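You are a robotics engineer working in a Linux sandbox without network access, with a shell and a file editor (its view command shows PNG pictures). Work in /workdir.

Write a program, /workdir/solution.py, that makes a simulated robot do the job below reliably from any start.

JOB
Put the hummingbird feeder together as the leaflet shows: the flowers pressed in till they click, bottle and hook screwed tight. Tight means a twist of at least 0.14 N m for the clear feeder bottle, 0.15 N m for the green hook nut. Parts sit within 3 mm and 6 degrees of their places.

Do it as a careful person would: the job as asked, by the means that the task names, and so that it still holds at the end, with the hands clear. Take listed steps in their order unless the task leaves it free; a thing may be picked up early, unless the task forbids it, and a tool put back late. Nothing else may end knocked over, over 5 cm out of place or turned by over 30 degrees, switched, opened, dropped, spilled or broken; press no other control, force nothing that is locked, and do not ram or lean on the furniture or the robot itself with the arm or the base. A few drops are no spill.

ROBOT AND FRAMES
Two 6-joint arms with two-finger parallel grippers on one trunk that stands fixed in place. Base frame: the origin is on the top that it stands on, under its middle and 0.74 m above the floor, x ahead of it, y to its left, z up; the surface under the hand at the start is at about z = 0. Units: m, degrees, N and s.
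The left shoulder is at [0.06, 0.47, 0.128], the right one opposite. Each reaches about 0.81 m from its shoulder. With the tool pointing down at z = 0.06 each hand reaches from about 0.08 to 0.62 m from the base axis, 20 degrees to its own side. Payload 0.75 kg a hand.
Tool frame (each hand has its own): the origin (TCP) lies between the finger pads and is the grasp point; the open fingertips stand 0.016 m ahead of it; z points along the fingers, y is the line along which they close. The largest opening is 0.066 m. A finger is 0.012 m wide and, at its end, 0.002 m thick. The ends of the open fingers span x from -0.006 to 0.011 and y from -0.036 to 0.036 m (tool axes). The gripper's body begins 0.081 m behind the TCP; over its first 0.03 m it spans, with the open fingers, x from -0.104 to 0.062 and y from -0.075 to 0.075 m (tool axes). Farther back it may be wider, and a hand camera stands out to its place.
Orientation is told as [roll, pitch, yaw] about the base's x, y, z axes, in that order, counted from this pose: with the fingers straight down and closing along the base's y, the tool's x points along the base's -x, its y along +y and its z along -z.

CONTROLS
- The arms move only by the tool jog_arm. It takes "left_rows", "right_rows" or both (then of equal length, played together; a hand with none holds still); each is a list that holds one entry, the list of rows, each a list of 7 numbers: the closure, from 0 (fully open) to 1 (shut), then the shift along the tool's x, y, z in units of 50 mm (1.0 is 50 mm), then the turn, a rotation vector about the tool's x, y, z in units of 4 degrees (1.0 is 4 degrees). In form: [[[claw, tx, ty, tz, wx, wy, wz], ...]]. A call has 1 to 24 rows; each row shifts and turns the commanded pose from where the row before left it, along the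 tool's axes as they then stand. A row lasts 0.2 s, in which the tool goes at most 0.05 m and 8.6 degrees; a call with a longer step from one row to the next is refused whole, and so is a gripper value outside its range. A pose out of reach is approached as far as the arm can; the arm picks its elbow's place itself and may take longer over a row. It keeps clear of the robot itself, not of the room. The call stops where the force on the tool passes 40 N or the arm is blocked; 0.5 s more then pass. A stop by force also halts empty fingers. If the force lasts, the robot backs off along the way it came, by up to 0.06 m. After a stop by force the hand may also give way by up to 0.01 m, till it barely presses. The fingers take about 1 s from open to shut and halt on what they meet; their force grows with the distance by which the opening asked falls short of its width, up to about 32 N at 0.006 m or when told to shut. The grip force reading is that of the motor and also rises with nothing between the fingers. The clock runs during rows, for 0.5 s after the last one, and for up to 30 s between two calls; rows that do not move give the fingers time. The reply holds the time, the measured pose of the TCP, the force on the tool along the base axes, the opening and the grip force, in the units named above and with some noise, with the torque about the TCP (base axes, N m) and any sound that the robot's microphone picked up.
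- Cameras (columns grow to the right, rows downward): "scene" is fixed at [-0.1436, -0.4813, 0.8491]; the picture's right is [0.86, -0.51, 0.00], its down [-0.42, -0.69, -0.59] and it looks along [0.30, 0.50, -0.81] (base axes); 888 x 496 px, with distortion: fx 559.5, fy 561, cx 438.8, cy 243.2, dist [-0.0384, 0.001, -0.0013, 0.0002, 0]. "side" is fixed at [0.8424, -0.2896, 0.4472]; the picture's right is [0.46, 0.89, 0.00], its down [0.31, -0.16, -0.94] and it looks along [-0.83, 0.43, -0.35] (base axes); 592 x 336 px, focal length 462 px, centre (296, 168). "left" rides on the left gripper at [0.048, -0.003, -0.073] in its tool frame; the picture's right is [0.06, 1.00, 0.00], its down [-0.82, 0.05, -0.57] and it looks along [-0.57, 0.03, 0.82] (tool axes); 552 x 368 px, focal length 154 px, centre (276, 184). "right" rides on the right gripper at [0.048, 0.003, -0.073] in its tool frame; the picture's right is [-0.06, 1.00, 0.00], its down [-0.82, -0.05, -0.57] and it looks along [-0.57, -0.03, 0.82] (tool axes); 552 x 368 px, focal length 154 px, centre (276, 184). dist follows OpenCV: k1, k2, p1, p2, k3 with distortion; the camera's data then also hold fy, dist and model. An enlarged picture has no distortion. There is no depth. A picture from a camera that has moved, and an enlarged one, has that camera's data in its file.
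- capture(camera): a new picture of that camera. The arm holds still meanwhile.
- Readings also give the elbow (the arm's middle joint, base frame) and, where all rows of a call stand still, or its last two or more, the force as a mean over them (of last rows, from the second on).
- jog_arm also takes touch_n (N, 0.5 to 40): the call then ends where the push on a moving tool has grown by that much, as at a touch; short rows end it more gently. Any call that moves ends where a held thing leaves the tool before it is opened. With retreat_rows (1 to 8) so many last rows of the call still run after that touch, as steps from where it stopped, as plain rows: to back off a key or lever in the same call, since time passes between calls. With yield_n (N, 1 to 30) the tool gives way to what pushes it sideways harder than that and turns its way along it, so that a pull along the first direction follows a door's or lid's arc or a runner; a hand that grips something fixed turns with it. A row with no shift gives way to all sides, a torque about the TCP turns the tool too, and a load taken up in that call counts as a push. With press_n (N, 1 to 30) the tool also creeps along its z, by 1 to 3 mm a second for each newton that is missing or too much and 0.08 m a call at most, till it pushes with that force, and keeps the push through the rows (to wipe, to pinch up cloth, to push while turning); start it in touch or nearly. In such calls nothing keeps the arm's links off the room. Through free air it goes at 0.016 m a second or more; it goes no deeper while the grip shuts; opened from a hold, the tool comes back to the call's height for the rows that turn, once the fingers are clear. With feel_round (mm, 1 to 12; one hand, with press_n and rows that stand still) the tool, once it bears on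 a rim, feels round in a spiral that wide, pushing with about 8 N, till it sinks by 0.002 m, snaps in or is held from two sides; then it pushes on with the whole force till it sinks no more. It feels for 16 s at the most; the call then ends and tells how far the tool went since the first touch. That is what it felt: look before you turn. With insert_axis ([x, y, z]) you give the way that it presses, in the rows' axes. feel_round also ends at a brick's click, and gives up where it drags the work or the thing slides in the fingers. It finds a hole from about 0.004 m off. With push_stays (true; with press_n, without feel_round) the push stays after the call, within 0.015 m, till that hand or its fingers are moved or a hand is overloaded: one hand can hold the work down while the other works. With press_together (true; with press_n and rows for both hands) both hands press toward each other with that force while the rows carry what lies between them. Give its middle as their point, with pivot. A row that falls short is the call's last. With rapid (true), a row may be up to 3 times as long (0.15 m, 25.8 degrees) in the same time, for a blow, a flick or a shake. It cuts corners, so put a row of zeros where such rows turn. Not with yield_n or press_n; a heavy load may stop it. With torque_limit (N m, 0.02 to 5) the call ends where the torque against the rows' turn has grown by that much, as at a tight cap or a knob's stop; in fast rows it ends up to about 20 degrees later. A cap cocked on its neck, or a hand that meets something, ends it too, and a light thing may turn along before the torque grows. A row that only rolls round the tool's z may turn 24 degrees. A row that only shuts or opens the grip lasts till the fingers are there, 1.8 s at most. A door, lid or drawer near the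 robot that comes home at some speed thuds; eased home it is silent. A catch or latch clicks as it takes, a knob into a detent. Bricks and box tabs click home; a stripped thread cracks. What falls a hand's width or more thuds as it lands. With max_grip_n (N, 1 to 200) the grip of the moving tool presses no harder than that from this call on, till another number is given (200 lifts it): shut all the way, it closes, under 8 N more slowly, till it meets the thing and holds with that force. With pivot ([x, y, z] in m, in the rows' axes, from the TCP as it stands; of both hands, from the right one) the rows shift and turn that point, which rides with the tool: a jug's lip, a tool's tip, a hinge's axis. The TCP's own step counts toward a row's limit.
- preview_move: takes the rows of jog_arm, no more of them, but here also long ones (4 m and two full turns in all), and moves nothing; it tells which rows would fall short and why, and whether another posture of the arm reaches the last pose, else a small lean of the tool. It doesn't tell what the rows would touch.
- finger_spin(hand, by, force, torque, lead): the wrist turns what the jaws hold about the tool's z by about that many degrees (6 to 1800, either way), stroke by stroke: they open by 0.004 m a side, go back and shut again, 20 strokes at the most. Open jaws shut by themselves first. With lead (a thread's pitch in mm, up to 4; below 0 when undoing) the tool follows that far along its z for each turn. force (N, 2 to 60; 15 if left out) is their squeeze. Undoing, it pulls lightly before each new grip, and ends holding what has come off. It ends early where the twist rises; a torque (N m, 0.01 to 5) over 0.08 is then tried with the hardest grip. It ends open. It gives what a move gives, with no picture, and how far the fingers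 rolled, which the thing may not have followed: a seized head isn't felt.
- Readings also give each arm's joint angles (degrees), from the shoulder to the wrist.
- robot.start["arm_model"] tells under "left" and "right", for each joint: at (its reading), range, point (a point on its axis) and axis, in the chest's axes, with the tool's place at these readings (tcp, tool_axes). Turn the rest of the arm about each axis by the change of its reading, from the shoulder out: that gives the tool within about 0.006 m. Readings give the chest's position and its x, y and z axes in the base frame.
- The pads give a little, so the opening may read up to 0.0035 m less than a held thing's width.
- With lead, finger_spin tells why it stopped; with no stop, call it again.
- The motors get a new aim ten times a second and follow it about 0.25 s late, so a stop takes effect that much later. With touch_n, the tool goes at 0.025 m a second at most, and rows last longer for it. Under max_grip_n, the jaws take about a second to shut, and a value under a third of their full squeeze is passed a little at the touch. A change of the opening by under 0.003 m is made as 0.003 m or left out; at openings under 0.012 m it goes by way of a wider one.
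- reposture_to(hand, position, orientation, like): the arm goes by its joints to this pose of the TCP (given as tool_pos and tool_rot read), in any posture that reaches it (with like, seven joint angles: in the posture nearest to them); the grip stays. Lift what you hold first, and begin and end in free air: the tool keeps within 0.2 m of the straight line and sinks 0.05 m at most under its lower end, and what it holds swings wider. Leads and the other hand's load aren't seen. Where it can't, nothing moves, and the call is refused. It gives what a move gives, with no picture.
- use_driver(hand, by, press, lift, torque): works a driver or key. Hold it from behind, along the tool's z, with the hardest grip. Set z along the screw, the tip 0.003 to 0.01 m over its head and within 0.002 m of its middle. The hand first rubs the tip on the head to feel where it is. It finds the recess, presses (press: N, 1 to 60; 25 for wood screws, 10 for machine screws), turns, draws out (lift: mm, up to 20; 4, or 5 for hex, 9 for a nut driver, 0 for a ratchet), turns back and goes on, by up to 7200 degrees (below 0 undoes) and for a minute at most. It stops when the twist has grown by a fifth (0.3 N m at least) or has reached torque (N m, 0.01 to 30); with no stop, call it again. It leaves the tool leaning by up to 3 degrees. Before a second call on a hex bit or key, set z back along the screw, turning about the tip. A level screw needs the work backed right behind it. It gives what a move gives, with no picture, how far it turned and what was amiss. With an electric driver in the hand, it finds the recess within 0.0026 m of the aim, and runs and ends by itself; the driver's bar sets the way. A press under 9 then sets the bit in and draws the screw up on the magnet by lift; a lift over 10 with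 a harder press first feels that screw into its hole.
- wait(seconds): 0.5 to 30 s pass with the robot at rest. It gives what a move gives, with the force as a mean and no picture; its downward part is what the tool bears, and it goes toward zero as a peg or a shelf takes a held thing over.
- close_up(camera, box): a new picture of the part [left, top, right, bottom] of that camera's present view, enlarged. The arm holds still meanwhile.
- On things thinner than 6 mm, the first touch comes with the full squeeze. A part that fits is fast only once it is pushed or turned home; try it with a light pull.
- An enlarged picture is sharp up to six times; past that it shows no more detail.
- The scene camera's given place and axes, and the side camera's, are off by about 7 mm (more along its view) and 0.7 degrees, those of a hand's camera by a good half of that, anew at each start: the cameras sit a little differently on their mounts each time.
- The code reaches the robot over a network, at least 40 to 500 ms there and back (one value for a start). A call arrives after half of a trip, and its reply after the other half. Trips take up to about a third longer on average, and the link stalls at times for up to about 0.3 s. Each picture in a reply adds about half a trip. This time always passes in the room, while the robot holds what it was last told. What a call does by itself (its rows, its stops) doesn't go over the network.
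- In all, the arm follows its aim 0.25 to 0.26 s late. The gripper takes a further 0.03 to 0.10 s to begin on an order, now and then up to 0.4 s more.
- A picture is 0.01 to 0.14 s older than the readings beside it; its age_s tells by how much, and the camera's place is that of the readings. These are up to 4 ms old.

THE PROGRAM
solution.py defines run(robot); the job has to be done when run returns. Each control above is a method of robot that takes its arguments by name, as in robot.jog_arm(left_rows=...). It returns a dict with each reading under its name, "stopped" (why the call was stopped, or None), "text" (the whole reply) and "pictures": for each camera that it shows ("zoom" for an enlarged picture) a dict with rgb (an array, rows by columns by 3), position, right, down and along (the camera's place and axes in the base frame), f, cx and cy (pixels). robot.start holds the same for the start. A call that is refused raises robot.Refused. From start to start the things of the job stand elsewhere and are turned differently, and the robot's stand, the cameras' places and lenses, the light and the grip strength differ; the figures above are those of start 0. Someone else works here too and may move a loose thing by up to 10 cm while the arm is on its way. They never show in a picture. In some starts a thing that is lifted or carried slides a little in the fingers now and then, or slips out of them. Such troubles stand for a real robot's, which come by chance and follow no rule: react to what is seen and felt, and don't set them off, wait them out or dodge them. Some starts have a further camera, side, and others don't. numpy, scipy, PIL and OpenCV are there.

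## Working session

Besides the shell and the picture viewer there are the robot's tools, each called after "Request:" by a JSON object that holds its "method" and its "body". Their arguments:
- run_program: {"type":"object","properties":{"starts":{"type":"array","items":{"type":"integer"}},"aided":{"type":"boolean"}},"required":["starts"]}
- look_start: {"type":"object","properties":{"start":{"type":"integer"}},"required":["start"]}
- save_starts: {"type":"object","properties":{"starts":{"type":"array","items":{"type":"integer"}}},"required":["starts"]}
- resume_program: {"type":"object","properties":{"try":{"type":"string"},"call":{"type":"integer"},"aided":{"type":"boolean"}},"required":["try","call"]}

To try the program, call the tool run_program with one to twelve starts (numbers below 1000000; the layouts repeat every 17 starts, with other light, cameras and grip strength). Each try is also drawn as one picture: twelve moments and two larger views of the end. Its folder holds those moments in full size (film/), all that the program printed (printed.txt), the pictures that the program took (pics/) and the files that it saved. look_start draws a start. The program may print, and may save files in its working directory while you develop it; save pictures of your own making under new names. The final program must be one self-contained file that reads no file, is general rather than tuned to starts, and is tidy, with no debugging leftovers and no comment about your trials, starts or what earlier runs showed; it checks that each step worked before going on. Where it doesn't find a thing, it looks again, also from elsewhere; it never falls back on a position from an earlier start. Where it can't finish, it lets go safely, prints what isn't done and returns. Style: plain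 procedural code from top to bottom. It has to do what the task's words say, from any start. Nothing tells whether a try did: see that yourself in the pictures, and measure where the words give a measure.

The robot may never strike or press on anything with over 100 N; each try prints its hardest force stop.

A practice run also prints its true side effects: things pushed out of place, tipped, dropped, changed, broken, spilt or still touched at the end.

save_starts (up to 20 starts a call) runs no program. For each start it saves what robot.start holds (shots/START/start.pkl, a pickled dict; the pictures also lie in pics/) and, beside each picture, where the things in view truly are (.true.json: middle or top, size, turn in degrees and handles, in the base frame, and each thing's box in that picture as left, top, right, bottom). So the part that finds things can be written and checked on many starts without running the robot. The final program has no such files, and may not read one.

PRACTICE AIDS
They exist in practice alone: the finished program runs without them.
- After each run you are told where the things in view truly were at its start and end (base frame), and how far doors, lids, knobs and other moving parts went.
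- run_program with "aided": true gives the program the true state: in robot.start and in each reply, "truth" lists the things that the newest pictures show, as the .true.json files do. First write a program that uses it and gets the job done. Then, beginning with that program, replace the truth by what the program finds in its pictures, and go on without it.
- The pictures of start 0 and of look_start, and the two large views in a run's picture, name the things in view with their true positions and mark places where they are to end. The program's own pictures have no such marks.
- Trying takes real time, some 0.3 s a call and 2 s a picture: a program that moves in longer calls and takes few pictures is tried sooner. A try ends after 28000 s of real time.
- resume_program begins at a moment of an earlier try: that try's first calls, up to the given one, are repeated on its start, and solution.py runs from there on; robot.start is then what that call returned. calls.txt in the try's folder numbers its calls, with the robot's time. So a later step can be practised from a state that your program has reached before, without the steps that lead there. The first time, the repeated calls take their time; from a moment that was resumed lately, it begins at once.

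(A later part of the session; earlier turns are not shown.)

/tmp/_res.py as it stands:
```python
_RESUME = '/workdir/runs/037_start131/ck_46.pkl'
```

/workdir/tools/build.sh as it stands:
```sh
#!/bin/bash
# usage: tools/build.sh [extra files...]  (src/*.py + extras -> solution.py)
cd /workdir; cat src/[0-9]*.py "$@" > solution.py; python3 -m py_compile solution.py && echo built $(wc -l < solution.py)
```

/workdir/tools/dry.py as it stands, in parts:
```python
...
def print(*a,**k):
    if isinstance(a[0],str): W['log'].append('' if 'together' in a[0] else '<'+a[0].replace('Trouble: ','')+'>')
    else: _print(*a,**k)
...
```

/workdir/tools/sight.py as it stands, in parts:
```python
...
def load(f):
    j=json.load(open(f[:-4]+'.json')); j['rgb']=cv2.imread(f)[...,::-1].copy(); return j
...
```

Request:
{"method": "run_program", "body": {"starts": [200,201,202,203,204,205,206,207,208,209,210,211]}}

```text
start 200: the program ran to its end; ended at 786 s after 476 calls; force stops 0; side effects: none; picture: runs/040_start200/film.png
truly, at the start (base frame, m): red feeder dish middle [0.166, 0.007, 0.02], turned -78.0 degrees; green perch ring middle [0.039, 0.28, 0.006], turned -73.0 degrees; red feeder roof middle [0.22, 0.24, 0.017], turned -90.0 degrees; yellow feeder flower middle [0.045, -0.174, 0.019], turned -111.0 degrees; yellow feeder flower middle [0.023, -0.229, 0.019], turned -111.0 degrees; yellow feeder flower middle [0.101, -0.195, 0.019], turned -111.0 degrees; yellow feeder flower middle [0.079, -0.251, 0.019], turned -111.0 degrees; clear feeder bottle middle [0.026, -0.305, 0.086], turned -111.0 degrees; green hook nut middle [0.213, -0.095, 0.026], turned -86.0 degrees; leaflet middle [0.396, 0.167, 0.133], turned -91.0 degrees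; drying board middle [0.05, -0.244, 0.009], turned -111.0 degrees
truly, at the end (base frame, m): red feeder dish middle [0.168, 0.013, 0.02], turned -87.0 degrees; green perch ring middle [0.168, 0.013, 0.012], turned -87.0 degrees; red feeder roof middle [0.168, 0.013, 0.159], turned -91.0 degrees; yellow feeder flower middle [0.138, 0.038, 0.036], turned -158.0 degrees; yellow feeder flower middle [0.194, 0.041, 0.036], turned -134.0 degrees; yellow feeder flower middle [0.141, -0.017, 0.036], turned -129.0 degrees; yellow feeder flower middle [0.197, -0.014, 0.036], turned -125.0 degrees; clear feeder bottle middle [0.168, 0.013, 0.108], turned -101.0 degrees; green hook nut middle [0.168, 0.013, 0.202], turned 51.0 degrees; leaflet middle [0.396, 0.167, 0.133], turned -91.0 degrees; drying board middle [0.05, -0.244, 0.009], turned -111.0 degrees
The feeder is put together.

start 201: the program ran to its end; ended at 768 s after 510 calls; force stops 0; side effects: none; picture: runs/040_start201/film.png
truly, at the start (base frame, m): red feeder dish middle [0.138, 0.033, 0.02], turned -96.0 degrees; green perch ring middle [0.044, 0.272, 0.006], turned -71.0 degrees; red feeder roof middle [0.255, 0.271, 0.017], turned -53.0 degrees; yellow feeder flower middle [0.025, -0.187, 0.019], turned -82.0 degrees; yellow feeder flower middle [0.033, -0.247, 0.019], turned -82.0 degrees; yellow feeder flower middle [0.084, -0.179, 0.019], turned -82.0 degrees; yellow feeder flower middle [0.092, -0.239, 0.019], turned -82.0 degrees; clear feeder bottle middle [0.072, -0.311, 0.086], turned -82.0 degrees; green hook nut middle [0.281, 0.0, 0.026], turned -59.0 degrees; leaflet middle [0.471, 0.283, 0.133], turned -92.0 degrees; drying board middle [0.063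, -0.247, 0.009], turned -82.0 degrees
truly, at the end (base frame, m): red feeder dish middle [0.137, 0.032, 0.02], turned -106.0 degrees; green perch ring middle [0.138, 0.033, 0.012], turned -16.0 degrees; red feeder roof middle [0.137, 0.033, 0.159], turned -91.0 degrees; yellow feeder flower middle [0.156, -0.003, 0.036], turned -118.0 degrees; yellow feeder flower middle [0.103, 0.013, 0.036], turned -104.0 degrees; yellow feeder flower middle [0.172, 0.05, 0.036], turned -97.0 degrees; yellow feeder flower middle [0.118, 0.067, 0.036], turned 127.0 degrees; clear feeder bottle middle [0.137, 0.032, 0.108], turned -44.0 degrees; green hook nut middle [0.137, 0.032, 0.202], turned 92.0 degrees; leaflet middle [0.471, 0.283, 0.133], turned -92.0 degrees; drying board middle [0.064, -0.247, 0.009], turned -82.0 degrees
Trouble: the left arm was stopped on its way.
The feeder is put together.

start 202: the program ran to its end; ended at 845 s after 585 calls; force stops 0; side effects: none; picture: runs/040_start202/film.png
truly, at the start (base frame, m): red feeder dish middle [0.142, 0.049, 0.02], turned -101.0 degrees; green perch ring middle [0.032, 0.241, 0.006], turned -72.0 degrees; red feeder roof middle [0.234, 0.206, 0.017], turned -95.0 degrees; yellow feeder flower middle [0.05, -0.174, 0.019], turned -83.0 degrees; yellow feeder flower middle [0.057, -0.234, 0.019], turned -83.0 degrees; yellow feeder flower middle [0.109, -0.167, 0.019], turned -83.0 degrees; yellow feeder flower middle [0.116, -0.227, 0.019], turned -83.0 degrees; clear feeder bottle middle [0.094, -0.299, 0.086], turned -83.0 degrees; green hook nut middle [0.247, -0.156, 0.026], turned -109.0 degrees; leaflet middle [0.466, 0.207, 0.133], turned -86.0 degrees; drying board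 middle [0.087, -0.235, 0.009], turned -83.0 degrees
truly, at the end (base frame, m): red feeder dish middle [0.153, 0.024, 0.02], turned -109.0 degrees; green perch ring middle [0.153, 0.024, 0.012], turned -18.0 degrees; red feeder roof middle [0.152, 0.023, 0.159], turned -98.0 degrees; yellow feeder flower middle [0.187, 0.04, 0.036], turned -109.0 degrees; yellow feeder flower middle [0.136, 0.059, 0.036], turned -17.0 degrees; yellow feeder flower middle [0.17, -0.012, 0.036], turned -91.0 degrees; yellow feeder flower middle [0.117, 0.006, 0.036], turned -121.0 degrees; clear feeder bottle middle [0.153, 0.024, 0.108], turned -95.0 degrees; green hook nut middle [0.153, 0.024, 0.202], turned 46.0 degrees; leaflet middle [0.466, 0.207, 0.133], turned -86.0 degrees; drying board middle [0.089, -0.235, 0.009], turned -83.0 degrees
The feeder is put together.

start 203: the program ran to its end; ended at 936 s after 617 calls; force stops 0; side effects: none; picture: runs/040_start203/film.png
truly, at the start (base frame, m): red feeder dish middle [0.175, 0.052, 0.02], turned -72.0 degrees; green perch ring middle [0.041, 0.277, 0.006], turned -65.0 degrees; red feeder roof middle [0.239, 0.239, 0.017], turned -103.0 degrees; yellow feeder flower middle [0.021, -0.122, 0.019], turned -87.0 degrees; yellow feeder flower middle [0.024, -0.182, 0.019], turned -87.0 degrees; yellow feeder flower middle [0.081, -0.119, 0.019], turned -87.0 degrees; yellow feeder flower middle [0.084, -0.179, 0.019], turned -87.0 degrees; clear feeder bottle middle [0.057, -0.25, 0.086], turned -87.0 degrees; green hook nut middle [0.201, -0.174, 0.026], turned -122.0 degrees; leaflet middle [0.435, 0.145, 0.133], turned -92.0 degrees; drying board middle [0.054, -0.185, 0.009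], turned -87.0 degrees
truly, at the end (base frame, m): red feeder dish middle [0.183, 0.03, 0.02], turned -83.0 degrees; green perch ring middle [0.182, 0.03, 0.012], turned -82.0 degrees; red feeder roof middle [0.182, 0.03, 0.159], turned -141.0 degrees; yellow feeder flower middle [0.207, 0.06, 0.036], turned -108.0 degrees; yellow feeder flower middle [0.151, 0.054, 0.036], turned -155.0 degrees; yellow feeder flower middle [0.214, 0.005, 0.036], turned -65.0 degrees; yellow feeder flower middle [0.159, -0.001, 0.036], turned -110.0 degrees; clear feeder bottle middle [0.183, 0.03, 0.108], turned 132.0 degrees; green hook nut middle [0.183, 0.03, 0.202], turned 46.0 degrees; leaflet middle [0.435, 0.145, 0.133], turned -92.0 degrees; drying board middle [0.054, -0.185, 0.009], turned -87.0 degrees
Trouble: the bottle did not go in.
The feeder is put together.

start 204: the program ran to its end; ended at 689 s after 507 calls; force stops 0; side effects: none; picture: runs/040_start204/film.png
truly, at the start (base frame, m): red feeder dish middle [0.17, 0.014, 0.02], turned -99.0 degrees; green perch ring middle [0.043, 0.22, 0.006], turned -77.0 degrees; red feeder roof middle [0.229, 0.209, 0.017], turned -92.0 degrees; yellow feeder flower middle [0.016, -0.122, 0.019], turned -85.0 degrees; yellow feeder flower middle [0.021, -0.182, 0.019], turned -85.0 degrees; yellow feeder flower middle [0.075, -0.117, 0.019], turned -85.0 degrees; yellow feeder flower middle [0.08, -0.177, 0.019], turned -85.0 degrees; clear feeder bottle middle [0.057, -0.248, 0.086], turned -85.0 degrees; green hook nut middle [0.15, -0.093, 0.026], turned -113.0 degrees; leaflet middle [0.449, 0.256, 0.133], turned -80.0 degrees; drying board middle [0.051, -0.183, 0.009],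 turned -85.0 degrees
truly, at the end (base frame, m): red feeder dish middle [0.168, 0.007, 0.02], turned -99.0 degrees; green perch ring middle [0.168, 0.006, 0.012], turned -98.0 degrees; red feeder roof middle [0.168, 0.007, 0.159], turned -100.0 degrees; yellow feeder flower middle [0.199, 0.029, 0.036], turned -142.0 degrees; yellow feeder flower middle [0.145, 0.038, 0.036], turned -112.0 degrees; yellow feeder flower middle [0.191, -0.025, 0.036], turned -95.0 degrees; yellow feeder flower middle [0.137, -0.017, 0.036], turned -82.0 degrees; clear feeder bottle middle [0.168, 0.007, 0.108], turned -99.0 degrees; green hook nut middle [0.153, -0.129, 0.009], turned -148.0 degrees; leaflet middle [0.449, 0.256, 0.133], turned -80.0 degrees; drying board middle [0.051, -0.185, 0.009], turned -84.0 degrees
Trouble: the right arm was stopped on its way.
Trouble: there is no room to grip the nut.
Trouble: there is no room to grip the nut.
Trouble: there is no room to grip the nut.
Trouble: there is no room to grip the nut.
Trouble: there is no room to grip the nut.
Not fitted: nut.

start 205: the program ran to its end; ended at 654 s after 423 calls; force stops 0; side effects: none; picture: runs/040_start205/film.png
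truly, at the start (base frame, m): red feeder dish middle [0.168, -0.068, 0.02], turned -108.0 degrees; green perch ring middle [0.031, 0.204, 0.006], turned -67.0 degrees; red feeder roof middle [0.226, 0.152, 0.017], turned -92.0 degrees; yellow feeder flower middle [0.075, -0.194, 0.019], turned -93.0 degrees; yellow feeder flower middle [0.072, -0.254, 0.019], turned -93.0 degrees; yellow feeder flower middle [0.135, -0.197, 0.019], turned -93.0 degrees; yellow feeder flower middle [0.132, -0.257, 0.019], turned -93.0 degrees; clear feeder bottle middle [0.098, -0.324, 0.086], turned -93.0 degrees; green hook nut middle [0.271, -0.211, 0.026], turned -69.0 degrees; leaflet middle [0.413, 0.161, 0.133], turned -86.0 degrees; drying board middle [0.102, -0.259, 0.009], turned -93.0 degrees
truly, at the end (base frame, m): red feeder dish middle [0.165, -0.071, 0.02], turned -110.0 degrees; green perch ring middle [0.165, -0.07, 0.012], turned -19.0 degrees; red feeder roof middle [0.165, -0.071, 0.159], turned -97.0 degrees; yellow feeder flower middle [0.2, -0.054, 0.036], turned -119.0 degrees; yellow feeder flower middle [0.148, -0.036, 0.036], turned -91.0 degrees; yellow feeder flower middle [0.181, -0.106, 0.036], turned -137.0 degrees; yellow feeder flower middle [0.13, -0.088, 0.036], turned -77.0 degrees; clear feeder bottle middle [0.165, -0.071, 0.108], turned -78.0 degrees; green hook nut middle [0.165, -0.071, 0.202], turned 97.0 degrees; leaflet middle [0.413, 0.161, 0.133], turned -86.0 degrees; drying board middle [0.102, -0.259, 0.009], turned -93.0 degrees
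The feeder is put together.

start 206: the program ran to its end; ended at 821 s after 533 calls; force stops 0; side effects: none; picture: runs/040_start206/film.png
truly, at the start (base frame, m): red feeder dish middle [0.147, 0.049, 0.02], turned -66.0 degrees; green perch ring middle [0.046, 0.259, 0.006], turned -74.0 degrees; red feeder roof middle [0.239, 0.283, 0.017], turned -106.0 degrees; yellow feeder flower middle [0.005, -0.187, 0.019], turned -89.0 degrees; yellow feeder flower middle [0.005, -0.247, 0.019], turned -89.0 degrees; yellow feeder flower middle [0.065, -0.186, 0.019], turned -89.0 degrees; yellow feeder flower middle [0.065, -0.246, 0.019], turned -89.0 degrees; clear feeder bottle middle [0.036, -0.316, 0.086], turned -89.0 degrees; green hook nut middle [0.133, -0.066, 0.026], turned -118.0 degrees; leaflet middle [0.455, 0.188, 0.133], turned -85.0 degrees; drying board middle [0.035, -0.251, 0.009], turned -89.0 degrees
truly, at the end (base frame, m): red feeder dish middle [0.138, 0.013, 0.02], turned -75.0 degrees; green perch ring middle [0.138, 0.013, 0.012], turned -75.0 degrees; red feeder roof middle [0.138, 0.013, 0.159], turned -131.0 degrees; yellow feeder flower middle [0.157, 0.046, 0.036], turned -118.0 degrees; yellow feeder flower middle [0.103, 0.032, 0.036], turned -147.0 degrees; yellow feeder flower middle [0.118, -0.022, 0.036], turned -118.0 degrees; yellow feeder flower middle [0.171, -0.008, 0.036], turned -102.0 degrees; clear feeder bottle middle [0.138, 0.013, 0.108], turned -148.0 degrees; green hook nut middle [0.138, 0.013, 0.202], turned 52.0 degrees; leaflet middle [0.455, 0.188, 0.133], turned -85.0 degrees; drying board middle [0.036, -0.251, 0.009], turned -89.0 degrees
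Looking for the bottle: the right arm has no free way.
Looking for the bottle: the right arm has no free way.
The feeder is put together.

start 207: the program ran to its end; ended at 972 s after 601 calls; force stops 1, the hardest at 40 N; side effects: none; picture: runs/040_start207/film.png
truly, at the start (base frame, m): red feeder dish middle [0.161, 0.043, 0.02], turned -57.0 degrees; green perch ring middle [0.073, 0.274, 0.006], turned -90.0 degrees; red feeder roof middle [0.266, 0.251, 0.017], turned -89.0 degrees; yellow feeder flower middle [0.008, -0.168, 0.019], turned -84.0 degrees; yellow feeder flower middle [0.014, -0.228, 0.019], turned -84.0 degrees; yellow feeder flower middle [0.068, -0.162, 0.019], turned -84.0 degrees; yellow feeder flower middle [0.074, -0.222, 0.019], turned -84.0 degrees; clear feeder bottle middle [0.051, -0.293, 0.086], turned -84.0 degrees; green hook nut middle [0.196, -0.111, 0.026], turned -83.0 degrees; drying board middle [0.045, -0.229, 0.009], turned -84.0 degrees; leaflet middle [0.471, 0.346, 0.133], turned -86.0 degrees
truly, at the end (base frame, m): red feeder dish middle [0.148, 0.017, 0.02], turned -76.0 degrees; green perch ring middle [0.148, 0.018, 0.012], turned -76.0 degrees; red feeder roof middle [0.148, 0.018, 0.159], turned -135.0 degrees; yellow feeder flower middle [0.181, -0.003, 0.036], turned -148.0 degrees; yellow feeder flower middle [0.128, -0.017, 0.036], turned -118.0 degrees; yellow feeder flower middle [0.168, 0.05, 0.036], turned -113.0 degrees; yellow feeder flower middle [0.114, 0.037, 0.036], turned -179.0 degrees; clear feeder bottle middle [0.148, 0.017, 0.108], turned -75.0 degrees; green hook nut middle [0.148, 0.017, 0.202], turned 62.0 degrees; leaflet middle [0.471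, 0.346, 0.133], turned -86.0 degrees; drying board middle [0.045, -0.228, 0.009], turned -83.0 degrees
The feeder is put together.

start 208: the program ran to its end; ended at 971 s after 600 calls; force stops 0; side effects: none; picture: runs/040_start208/film.png
truly, at the start (base frame, m): red feeder dish middle [0.154, 0.058, 0.02], turned -67.0 degrees; green perch ring middle [0.066, 0.266, 0.006], turned -82.0 degrees; red feeder roof middle [0.25, 0.218, 0.017], turned -97.0 degrees; yellow feeder flower middle [0.017, -0.204, 0.019], turned -65.0 degrees; yellow feeder flower middle [0.042, -0.258, 0.019], turned -65.0 degrees; yellow feeder flower middle [0.071, -0.178, 0.019], turned -65.0 degrees; yellow feeder flower middle [0.097, -0.232, 0.019], turned -65.0 degrees; clear feeder bottle middle [0.099, -0.308, 0.086], turned -65.0 degrees; green hook nut middle [0.074, -0.107, 0.026], turned -109.0 degrees; leaflet middle [0.48, 0.265, 0.133], turned -84.0 degrees; drying board middle [0.071, -0.249, 0.009], turned -65.0 degrees
truly, at the end (base frame, m): red feeder dish middle [0.141, 0.008, 0.02], turned -74.0 degrees; green perch ring middle [0.141, 0.009, 0.012], turned 16.0 degrees; red feeder roof middle [0.142, 0.008, 0.159], turned -119.0 degrees; yellow feeder flower middle [0.108, 0.027, 0.036], turned -26.0 degrees; yellow feeder flower middle [0.122, -0.027, 0.036], turned -86.0 degrees; yellow feeder flower middle [0.16, 0.041, 0.036], turned -86.0 degrees; yellow feeder flower middle [0.175, -0.012, 0.036], turned -85.0 degrees; clear feeder bottle middle [0.141, 0.008, 0.108], turned -86.0 degrees; green hook nut middle [0.141, 0.008, 0.202], turned 41.0 degrees; leaflet middle [0.48, 0.265, 0.133], turned -84.0 degrees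; drying board middle [0.07, -0.248, 0.009], turned -65.0 degrees
The feeder is put together.

start 209: the program ran to its end; ended at 1284 s after 706 calls; force stops 0; side effects: none; picture: runs/040_start209/film.png
truly, at the start (base frame, m): red feeder dish middle [0.154, 0.009, 0.02], turned -93.0 degrees; green perch ring middle [0.023, 0.268, 0.006], turned -70.0 degrees; red feeder roof middle [0.224, 0.245, 0.017], turned -94.0 degrees; yellow feeder flower middle [0.074, -0.207, 0.019], turned -87.0 degrees; yellow feeder flower middle [0.077, -0.267, 0.019], turned -87.0 degrees; yellow feeder flower middle [0.134, -0.204, 0.019], turned -87.0 degrees; yellow feeder flower middle [0.137, -0.264, 0.019], turned -87.0 degrees; clear feeder bottle middle [0.111, -0.334, 0.086], turned -87.0 degrees; green hook nut middle [0.287, -0.027, 0.026], turned -115.0 degrees; leaflet middle [0.44, 0.179, 0.133], turned -95.0 degrees; drying board middle [0.107, -0.27, 0.009], turned -87.0 degrees
truly, at the end (base frame, m): red feeder dish middle [0.164, 0.028, 0.02], turned -105.0 degrees; green perch ring middle [0.164, 0.028, 0.012], turned -104.0 degrees; red feeder roof middle [0.164, 0.027, 0.159], turned -138.0 degrees; yellow feeder flower middle [0.13, 0.007, 0.036], turned -101.0 degrees; yellow feeder flower middle [0.144, 0.061, 0.036], turned -117.0 degrees; yellow feeder flower middle [0.184, -0.006, 0.036], turned -102.0 degrees; yellow feeder flower middle [0.198, 0.047, 0.036], turned -118.0 degrees; clear feeder bottle middle [0.164, 0.028, 0.108], turned -128.0 degrees; green hook nut middle [0.164, 0.028, 0.202], turned -117.0 degrees; leaflet middle [0.44, 0.179, 0.133], turned -95.0 degrees; drying board middle [0.108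, -0.269, 0.009], turned -88.0 degrees
The feeder is put together.

start 210: the program ran to its end; ended at 1472 s after 924 calls; force stops 0; side effects: none; picture: runs/040_start210/film.png
truly, at the start (base frame, m): red feeder dish middle [0.148, 0.104, 0.02], turned 94.0 degrees; green perch ring middle [0.206, -0.135, 0.006], turned 110.0 degrees; red feeder roof middle [0.024, -0.123, 0.017], turned 90.0 degrees; yellow feeder flower middle [0.195, 0.227, 0.019], turned 64.0 degrees; yellow feeder flower middle [0.221, 0.281, 0.019], turned 64.0 degrees; yellow feeder flower middle [0.141, 0.254, 0.019], turned 64.0 degrees; yellow feeder flower middle [0.168, 0.308, 0.019], turned 64.0 degrees; clear feeder bottle middle [0.225, 0.356, 0.086], turned 64.0 degrees; green hook nut middle [0.066, 0.219, 0.026], turned 77.0 degrees; drying board middle [0.196, 0.298, 0.009], turned 64.0 degrees
truly, at the end (base frame, m): red feeder dish middle [0.145, 0.105, 0.02], turned 85.0 degrees; green perch ring middle [0.145, 0.104, 0.012], turned -95.0 degrees; red feeder roof middle [0.145, 0.104, 0.159], turned -141.0 degrees; yellow feeder flower middle [0.115, 0.08, 0.036], turned 87.0 degrees; yellow feeder flower middle [0.176, 0.13, 0.036], turned 28.0 degrees; yellow feeder flower middle [0.171, 0.075, 0.036], turned 23.0 degrees; yellow feeder flower middle [0.12, 0.135, 0.036], turned 68.0 degrees; clear feeder bottle middle [0.145, 0.105, 0.108], turned 14.0 degrees; green hook nut middle [0.145, 0.104, 0.202], turned 30.0 degrees; drying board middle [0.195, 0.299, 0.009], turned 63.0 degrees
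Trouble: the flower did not go in.
Trouble: the roof is no longer where it stood.
The feeder is put together.

start 211: the program ran to its end; ended at 816 s after 544 calls; force stops 0; side effects: none; picture: runs/040_start211/film.png
truly, at the start (base frame, m): red feeder dish middle [0.145, 0.016, 0.02], turned -103.0 degrees; green perch ring middle [0.039, 0.25, 0.006], turned -67.0 degrees; red feeder roof middle [0.225, 0.282, 0.017], turned -91.0 degrees; yellow feeder flower middle [0.016, -0.136, 0.019], turned -83.0 degrees; yellow feeder flower middle [0.023, -0.196, 0.019], turned -83.0 degrees; yellow feeder flower middle [0.075, -0.129, 0.019], turned -83.0 degrees; yellow feeder flower middle [0.083, -0.188, 0.019], turned -83.0 degrees; clear feeder bottle middle [0.062, -0.261, 0.086], turned -83.0 degrees; green hook nut middle [0.207, -0.096, 0.026], turned -121.0 degrees; leaflet middle [0.429, 0.174, 0.133], turned -98.0 degrees; drying board middle [0.054, -0.196, 0.009], turned -83.0 degrees
truly, at the end (base frame, m): red feeder dish middle [0.147, 0.019, 0.02], turned -109.0 degrees; green perch ring middle [0.147, 0.02, 0.012], turned -109.0 degrees; red feeder roof middle [0.147, 0.019, 0.159], turned -113.0 degrees; yellow feeder flower middle [0.13, 0.054, 0.036], turned -137.0 degrees; yellow feeder flower middle [0.181, 0.036, 0.036], turned -154.0 degrees; yellow feeder flower middle [0.163, -0.016, 0.036], turned -136.0 degrees; yellow feeder flower middle [0.112, 0.002, 0.036], turned -92.0 degrees; clear feeder bottle middle [0.147, 0.019, 0.108], turned -74.0 degrees; green hook nut middle [0.147, 0.019, 0.202], turned 41.0 degrees; leaflet middle [0.429, 0.174, 0.133], turned -98.0 degrees; drying board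 middle [0.053, -0.2, 0.009], turned -84.0 degrees
The feeder is put together.
```

```bash
cd /workdir && cp -r src /tmp/src_040; cp solution.py /tmp/solution_040.py; ls runs/040_start204 runs/040_start204/film; tail -95 runs/040_start204/calls.txt | awk '{printf "%s:%s:%s ", $1,$2,$4}'; echo; cat tools/resume.sh; cat tools/debug.py
```

```text
runs/040_start204:
calls.txt
film
film.png
pics
printed.txt
solution.py

runs/040_start204/film:
00_0s.png
01_26s.png
02_60s.png
03_84s.png
04_123s.png
05_157s.png
06_220s.png
07_274s.png
08_381s.png
09_473s.png
10_622s.png
11_689s.png
413:548.6:jog_arm 414:549.8:jog_arm 415:549.8:close_up 416:551.1:jog_arm 417:552.0:jog_arm 418:554.0:jog_arm 419:554.0:close_up 420:556.4:jog_arm 421:557.4:jog_arm 422:558.5:jog_arm 423:560.1:jog_arm 424:561.0:jog_arm 425:566.4:jog_arm 426:567.4:jog_arm 427:567.4:capture 428:567.6:close_up 429:568.5:jog_arm 430:573.3:jog_arm 431:573.3:capture 432:573.4:close_up 433:573.7:close_up 434:575.5:jog_arm 435:579.9:jog_arm 436:580.0:close_up 437:582.1:jog_arm 438:582.8:jog_arm 439:584.8:jog_arm 440:585.5:jog_arm 441:590.4:jog_arm 442:590.4:capture 443:590.5:close_up 444:591.5:jog_arm 445:596.9:jog_arm 446:598.6:jog_arm 447:598.7:capture 448:598.8:close_up 449:599.0:close_up 450:600.8:jog_arm 451:603.6:jog_arm 452:603.6:close_up 453:605.6:jog_arm 454:606.3:jog_arm 455:608.3:jog_arm 456:609.0:jog_arm 457:614.4:jog_arm 458:615.6:jog_arm 459:615.6:capture 460:615.8:close_up 461:616.7:jog_arm 462:619.7:jog_arm 463:619.7:capture 464:619.9:close_up 465:620.1:close_up 466:621.9:jog_arm 467:624.1:jog_arm 468:624.2:close_up 469:626.3:jog_arm 470:627.0:jog_arm 471:629.0:jog_arm 472:629.8:jog_arm 473:633.7:jog_arm 474:633.8:capture 475:633.9:close_up 476:634.8:jog_arm 477:640.2:jog_arm 478:641.2:jog_arm 479:641.2:capture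 480:641.3:close_up 481:641.6:close_up 482:643.4:jog_arm 483:647.8:jog_arm 484:647.9:close_up 485:649.9:jog_arm 486:650.7:jog_arm 487:652.6:jog_arm 488:653.4:jog_arm 489:658.8:jog_arm 490:662.4:jog_arm 491:662.4:capture 492:662.5:close_up 493:663.6:jog_arm 494:666.6:jog_arm 495:666.6:capture 496:666.7:close_up 497:667.0:close_up 498:668.8:jog_arm 499:674.2:jog_arm 500:676.3:jog_arm 501:676.4:close_up 502:678.4:jog_arm 503:679.2:jog_arm 504:681.1:jog_arm 505:682.7:jog_arm 506:688.1:jog_arm 507:689.2:jog_arm 
#!/bin/bash
# usage: tools/resume.sh rundir call [extra]   -> builds a dev solution that resumes from that checkpoint
echo "_RESUME = '/workdir/runs/$1/ck_$2.pkl'" > /tmp/_res.py; shift 2; /workdir/tools/build.sh "$@" /workdir/tools/debug.py /tmp/_res.py


# ======== DEV WRAPPER (not part of the final program)
import pickle as _pk, traceback as _tb, re as _re, sys as _sys
np.set_printoptions(precision=1, suppress=True, linewidth=200)
_S = {'n': 0, 'call': 0, 'views': [], 'fits': [], 'truth': {}, 'log': [], 't': 0.0}
def _say(*a):
    _S['log'].append(f"[{_S['call']} {_S['t']:.0f}s] " + ' '.join(str(x) for x in a))
def _track(T):
    K = _S.setdefault('known', {})
    for t in T:
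        c = np.array(t['centre']); old = K.setdefault(t['name'], [])
        if not any(size(c - o) < .006 for o in old):
            _say('   TRUTH', t['name'], c * 1e3, 'yaw', t.get('yaw'), 'tilt', t.get('tilt'))
            if 'flower' in t['name']: old.append(c)
            else: old[:] = [c]
class _Robot:
    def __init__(s, r): s._r = r; s.start = r.start; s.Refused = r.Refused
    def __getattr__(s, k):
        f = getattr(s._r, k)
        def g(**kw):
            r = f(**kw); _S['call'] += 1; _S['t'] = r.get('clock', _S['t'])
            if r.get('truth'): _S['truth'] = r['truth']; _track(r['truth'])
            opts = {a: b for a, b in kw.items() if not a.endswith('_rows') and a not in ('camera', 'box', 'insert_axis')}
            txt = r.get('text', '')
            extra = [l for l in txt.split('\n') if not _re.match(r'\s*(clock|left|right|chest)[ _:]', l) and l.strip()]
            if k not in ('capture', 'close_up') and (set(opts) - {'max_grip_n'} or r.get('stopped') or 'sound' in txt.lower() or 'heard' in txt.lower()):
                h = kw.get('hand') or ('left' if 'left_rows' in kw else 'right')
                _say('  CALL', k, opts, 'stopped:', r.get('stopped'), 'F', r.get(h + '_ft_force'), 'M', r.get(h + '_moment'), 'w', r.get(h + '_width'), '|', ' / '.join(extra)[:400])
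            for l in txt.split('\n'):
                if 'out of reach' in l: _say('  SHORT', l[:6], l[l.find(':'):][:150])
            _S['last'] = r
            return r
        return g
_look, _fit, _level, _check, _trim, _find_mount, _run = look, fit, level, check_both, trim, find_mount, run
def look(arm, around=None):
    v = _look(arm, around); _S['n'] += 1; v['n'] = _S['n']
    _S['views'].append(dict(n=_S['n'], call=_S['call'], hand=arm['hand'], pic=_S['last']['pictures'].get('zoom') or _S['last']['pictures'][arm['hand']], camera=v['camera'], balance=arm['balance'],
        hidden=np.packbits(v['hidden'] > .5), mount=arm['mount'], width=arm['width'], truth=_S['last'].get('truth'), fits=[], by=_sys._getframe(1).f_code.co_name))
    return v
def fit(shape, where, view, reaches, slack, others=(), prior=None, by_colour=False):
    w, sh = _fit(shape, where, view, reaches, slack, others, prior, by_colour)
    if 'n' in view and not by_colour and reaches[-1] <= 1:
        _S['views'][view['n'] - 1]['fits'].append((shape['name'], where, w, sh, [(s['name'], t) for s, t in others], slack, {k: v for k, v in shape.items() if k != 'guide'} if shape['name'] == 'dish' else None))
        d = difference(where if prior is None else prior, w)
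        _say(f"v{view['n']} fit {shape['name']} {sh:.2f} moved", d[:3] * 1e3, np.degrees(d[3:]), 'at', w[:3, 3] * 1e3, f'tilt {angle_between(w[:3,2],UP):.1f}')
    return w, sh
def level(arm, shape, where, height):
    w = _level(arm, shape, where, height)
    if w is where: _say('   GATED', shape['name'], where[:3, 3] * 1e3, f'tilt {tilt_of(where):.1f}')
    return w
def check_both(cell, arm, seat):
    off = _check(cell, arm, seat); _say('   OFF', off * 1e3, f"rel tilt {angle_between(held_parts(arm)[0][1][:3,2], cell['at']['dish'][:3,2]):.1f}", 'offsets', np.degrees(arm['offsets'])); return off
def trim(arm, goal, point=(0.0, 0.0, TIP), *a, **k):
    c = _S['call']; e0 = place(goal, point) - place(true_pose(arm), point); ok = _trim(arm, goal, point, *a, **k)
    _say('   trim', ok, _S['call'] - c, e0 * 1e3, '->', (place(goal, point) - place(true_pose(arm), point)) * 1e3); return ok
def find_mount(arm):
    ok = _find_mount(arm); _say('mount', arm['hand'], ok, difference(arm['given_mount'], arm['mount'])[:3] * 1e3); return ok
_inspect = inspect
def inspect(cell, arm, shape, seat):
    f = _inspect(cell, arm, shape, seat); _say('   INSPECT', shape['name'], None if f is None else ((f[:3, 3] - seat[:3, 3]) * 1e3, round(angle_between(f[:3, 2], UP), 1))); return f
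def _freeze(cell, name=None, args=()):
    c = {k: v for k, v in cell.items() if k not in ('robot', 'arms', 'feeder', 'fitted')}
    c['fitted'] = [(s['name'], t) for s, t in cell['fitted']]
    c['arms'] = {h: {k: ((v[0]['name'], v[1]) if k == 'held' and v else v) for k, v in a.items() if k != 'robot'} for h, a in cell['arms'].items()}
    c['side'] = 'side' in cell['robot'].start['pictures']
    c['_entry'] = (name, [('arm', x['hand']) if isinstance(x, dict) and 'hand' in x else ('shape', x['name']) if isinstance(x, dict) else ('v', x) for x in args])
    _pk.dump(c, open(f"ck_{_S['call']}.pkl", 'wb'))
def _thaw(robot, path):
    c = _pk.load(open(path, 'rb')); c['robot'] = robot; c.setdefault('surveyed', True); c.setdefault('failures', 0); c.setdefault('seat', None); [a.setdefault('leeway', 0.0) for a in c['arms'].values()]; c.setdefault('loose', None); c.setdefault('span', (-0.07, 0.31)); c.setdefault('working', 'right'); c.setdefault('bare', np.ones(MAP.shape[:2], bool)); f, c['fitted'], c['feeder'] = c['fitted'], [], DISH
    robot.start = {**robot.start, 'pictures': {k: None for k in ('scene', 'side')[:1 + c['side']]}}
    for n, t in f: add_to_feeder(c, SHAPES[n], t)
    for a in c['arms'].values():
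        a['robot'] = robot
        if a['held']: a['held'] = (SHAPES[a['held'][0]], a['held'][1])
    return c
def _named(name):
    f = globals()[name]
    def g(*a, **k):
        _say('==', name, *[x['name'] if 'name' in x else x.get('hand', '') for x in a if isinstance(x, dict)])
        if name.startswith('put_') and name not in ('put_down', 'put_aside'): _freeze(a[0])
        elif name in ('screw_nut',): _freeze(a[0], name, a[1:])
        try: return f(*a, **k)
        except Trouble as e: _say('!! TROUBLE in', name, e); raise
    globals()[name] = g
_follow = follow; _S['follow'] = []
def follow(arm, path, **o):
    q, p = arm['joints'], arm['play']; _S['aims'] = None; r = _follow(arm, path, **o)
    _S['follow'].append(dict(call=_S['call'], t=_S['t'], by=_sys._getframe(1).f_code.co_name, hand=arm['hand'], q=q, play=p, asked=path[-1] - q, cmd=_S['aims'][-1] - q - p, went=arm['joints'] - q, J=chain(arm, q)[1], F=arm['force']))
    if arm['force'][2] > 5: _say('   TOUCHED', _sys._getframe(1).f_code.co_name, _sys._getframe(3).f_code.co_name, arm['force'])
    return r
_drive = drive
def drive(arm, aims, rest=2, **o):
    _S['aims'] = aims; return _drive(arm, aims, rest, **o)
_shift_aim, _roll = shift_aim, roll
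def _f(v, n=2): return ' '.join(f'{x:.{n}f}' for x in v)
def _report(what, arm, p, q):
    tau = -chain(arm, arm['joints'])[1].T @ np.r_[arm['force'], arm['moment']]
    _say(f'   {what} went', _f((true_pose(arm)[:3, 3] - p[:3, 3]) * 1e3, 1), f'tilt {angle_between(true_pose(arm)[:3,2], p[:3,2]):.1f}', 'F', _f(arm['force'], 0), f"Mz {arm['moment'][2]:.2f} | play", _f(np.degrees(arm['play'])), '| tau', _f(tau), f"w {arm['width']*1e3:.1f}")
def shift_aim(arm, change):
    p = true_pose(arm); q = arm['joints']; r = _shift_aim(arm, change); _report('sink:' + _sys._getframe(1).f_code.co_name[:4], arm, p, q); return r
def roll(arm, degrees, pace, **o):
    p = true_pose(arm); q = arm['joints']; r = _roll(arm, degrees, pace, **o); _report(f'sink:ROLL {degrees:.0f}/{np.degrees(arm["joints"]-q)[5]:.0f} {"STOP" if r["stopped"] else ""}', arm, p, q); return r
for _n in list(globals()):
    if _n.startswith('put_') or _n in ('get_clear', 'find_to_take', 'stand_up', 'measure_fallen') or _n in ('find', 'take', 'carry_over', 'let_go', 'look_from_above', 'screw_nut', 'move_nut', 'move_feeder', 'recover', 'press_flower', 'tighten', 'regrip', 'rehearse_roof'): _named(_n)
STEPS = [(n, globals()[f.__name__]) for n, f in STEPS]
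_measure_held = measure_held
def measure_held(arm, view, *a):
    h = arm['held'][1]; ok = _measure_held(arm, view, *a); d = difference(h, arm['held'][1])
    if not ok or size(d[:3]) > 2.5 * MM or size(d[3:] - h[:3, 2] * (d[3:] @ h[:3, 2])) > .06: _say('   SLIDE', arm['held'][0]['name'], ok, d[:3] * 1e3, np.degrees(d[3:]), f"w {arm['width']*1e3:.1f}", _sys._getframe(2).f_code.co_name)
    return ok
def run(robot):
    try:
        if '_RESUME' in globals():
            _S['call'] = int(_re.findall(r'ck_(\d+)', _RESUME)[0]); cell = _thaw(_Robot(robot), _RESUME); name, args = cell.pop('_entry', (None, ()))
            if name: globals()[name](cell, *[cell['arms'][x] if k == 'arm' else SHAPES[x] if k == 'shape' else x for k, x in args])
            assemble(cell)
        else: _run(_Robot(robot))
    except SystemExit: pass
    except Exception: _say(_tb.format_exc()); print(_tb.format_exc()[-600:])
    finally:
        open('log.txt', 'w').write('\n'.join(_S['log']) + '\n'); _pk.dump(_S['views'], open('views.pkl', 'wb')); _pk.dump(_S['follow'], open('follow.pkl', 'wb'))
        print('calls', _S['call'], 'views', _S['n'], 'clock', _S['t'])
```

View /workdir/runs/040_start204/film.png

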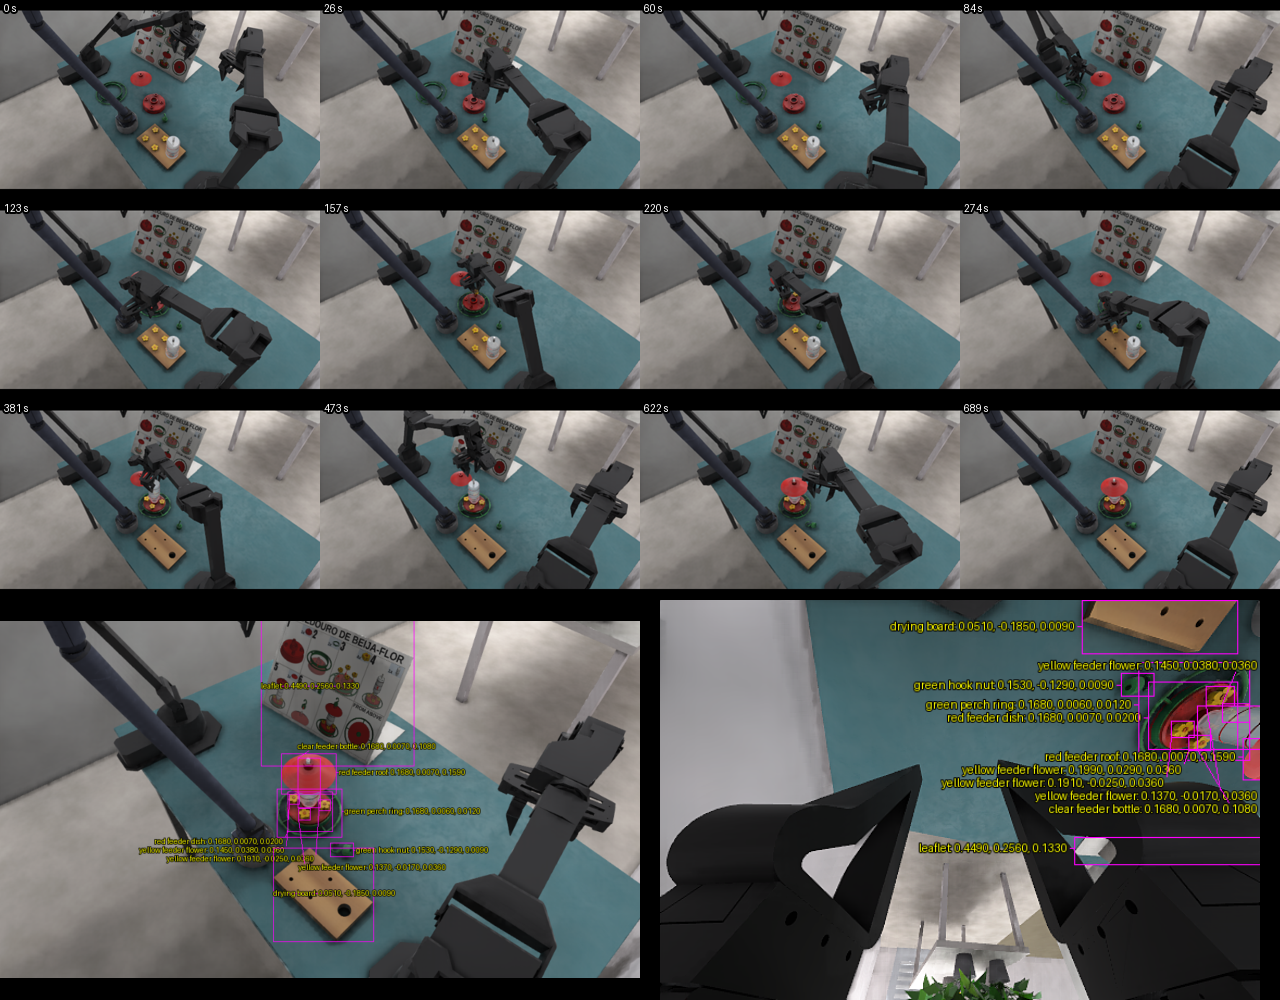

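```bash
cd /workdir && cat tools/sheet.py; ls runs/040_start204/pics/*.png | tail -62 | xargs -n1 basename | tr '\n' ' '; python3 -c "
import json;print(json.load(open('runs/040_start204/pics/'+sorted(__import__('os').listdir('runs/040_start204/pics'))[-2])))"; sed -n 385,425p runs/040_start204/calls.txt | awk '{printf "%s:%s:%s ", $1,$2,$4}'
```

```text
import sys
from PIL import Image, ImageDraw
def sheet(files,out,cols=2,w=888,crop=None):
    ims=[Image.open(f).convert('RGB') for f in files]
    if crop: ims=[i.crop(crop) for i in ims]
    ims=[i.resize((w,int(i.height*w/i.width)),Image.LANCZOS) for i in ims]
    h=max(i.height for i in ims)
    rows=(len(ims)+cols-1)//cols
    S=Image.new('RGB',(w*cols,h*rows))
    for k,i in enumerate(ims):
        ImageDraw.Draw(i).text((4,4),'/'.join(files[k].split('/')[-3:]),fill=(255,255,0))
        S.paste(i,((k%cols)*w,(k//cols)*h))
    S.save(out)
if __name__=='__main__':
    sheet(sys.argv[4:],sys.argv[1],int(sys.argv[2]),int(sys.argv[3]))
319_zoom.png 322_zoom.png 325_zoom.png 330_zoom.png 335_zoom.png 343_zoom.png 351_zoom.png 364_zoom.png 373_zoom.png 389_zoom.png 393_left.png 394_zoom.png 398_zoom.png 399_zoom.png 402_zoom.png 404_left.png 405_zoom.png 408_zoom.png 410_zoom.png 412_zoom.png 414_zoom.png 418_zoom.png 422_zoom.png 423_zoom.png 443_zoom.png 446_right.png 447_zoom.png 450_zoom.png 452_zoom.png 454_zoom.png 460_zoom.png 464_zoom.png 473_right.png 474_zoom.png 477_right.png 478_zoom.png 479_zoom.png 482_zoom.png 489_right.png 490_zoom.png 494_right.png 495_zoom.png 496_zoom.png 499_zoom.png 506_right.png 507_zoom.png 510_right.png 511_zoom.png 512_zoom.png 516_zoom.png 522_right.png 523_zoom.png 527_right.png 528_zoom.png 529_zoom.png 532_zoom.png 540_right.png 541_zoom.png 544_right.png 545_zoom.png 546_zoom.png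 550_zoom.png {'position': [0.0653, -0.1331, 0.1372], 'right': [0.0034, 0.9999, 0.0133], 'down': [0.5352, -0.013, 0.8446], 'along': [0.8447, 0.0042, -0.5353], 'f': 521.8, 'cx': 277.7, 'cy': 449.0, 'age_s': 0.028}
385:510.6:jog_arm 386:511.8:jog_arm 387:512.9:jog_arm 388:514.1:jog_arm 389:515.2:jog_arm 390:517.8:jog_arm 391:519.1:jog_arm 392:521.3:jog_arm 393:523.8:jog_arm 394:525.2:jog_arm 395:527.1:jog_arm 396:528.1:jog_arm 397:529.9:jog_arm 398:529.9:close_up 399:533.7:jog_arm 400:537.1:jog_arm 401:537.2:capture 402:537.3:close_up 403:538.7:jog_arm 404:540.9:jog_arm 405:540.9:close_up 406:542.4:jog_arm 407:542.4:close_up 408:543.9:jog_arm 409:543.9:close_up 410:545.2:jog_arm 411:546.3:jog_arm 412:547.5:jog_arm 413:548.6:jog_arm 414:549.8:jog_arm 415:549.8:close_up 416:551.1:jog_arm 417:552.0:jog_arm 418:554.0:jog_arm 419:554.0:close_up 420:556.4:jog_arm 421:557.4:jog_arm 422:558.5:jog_arm 423:560.1:jog_arm 424:561.0:jog_arm 425:566.4:jog_arm 
```

```bash
cd /workdir && P=runs/040_start204/pics; python3 tools/sheet.py pics/a.png 4 380 $P/446_right.png $P/447_zoom.png $P/450_zoom.png $P/452_zoom.png $P/454_zoom.png $P/460_zoom.png $P/464_zoom.png $P/473_right.png $P/477_right.png $P/478_zoom.png $P/479_zoom.png $P/482_zoom.png
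```

```text
(no output)
```

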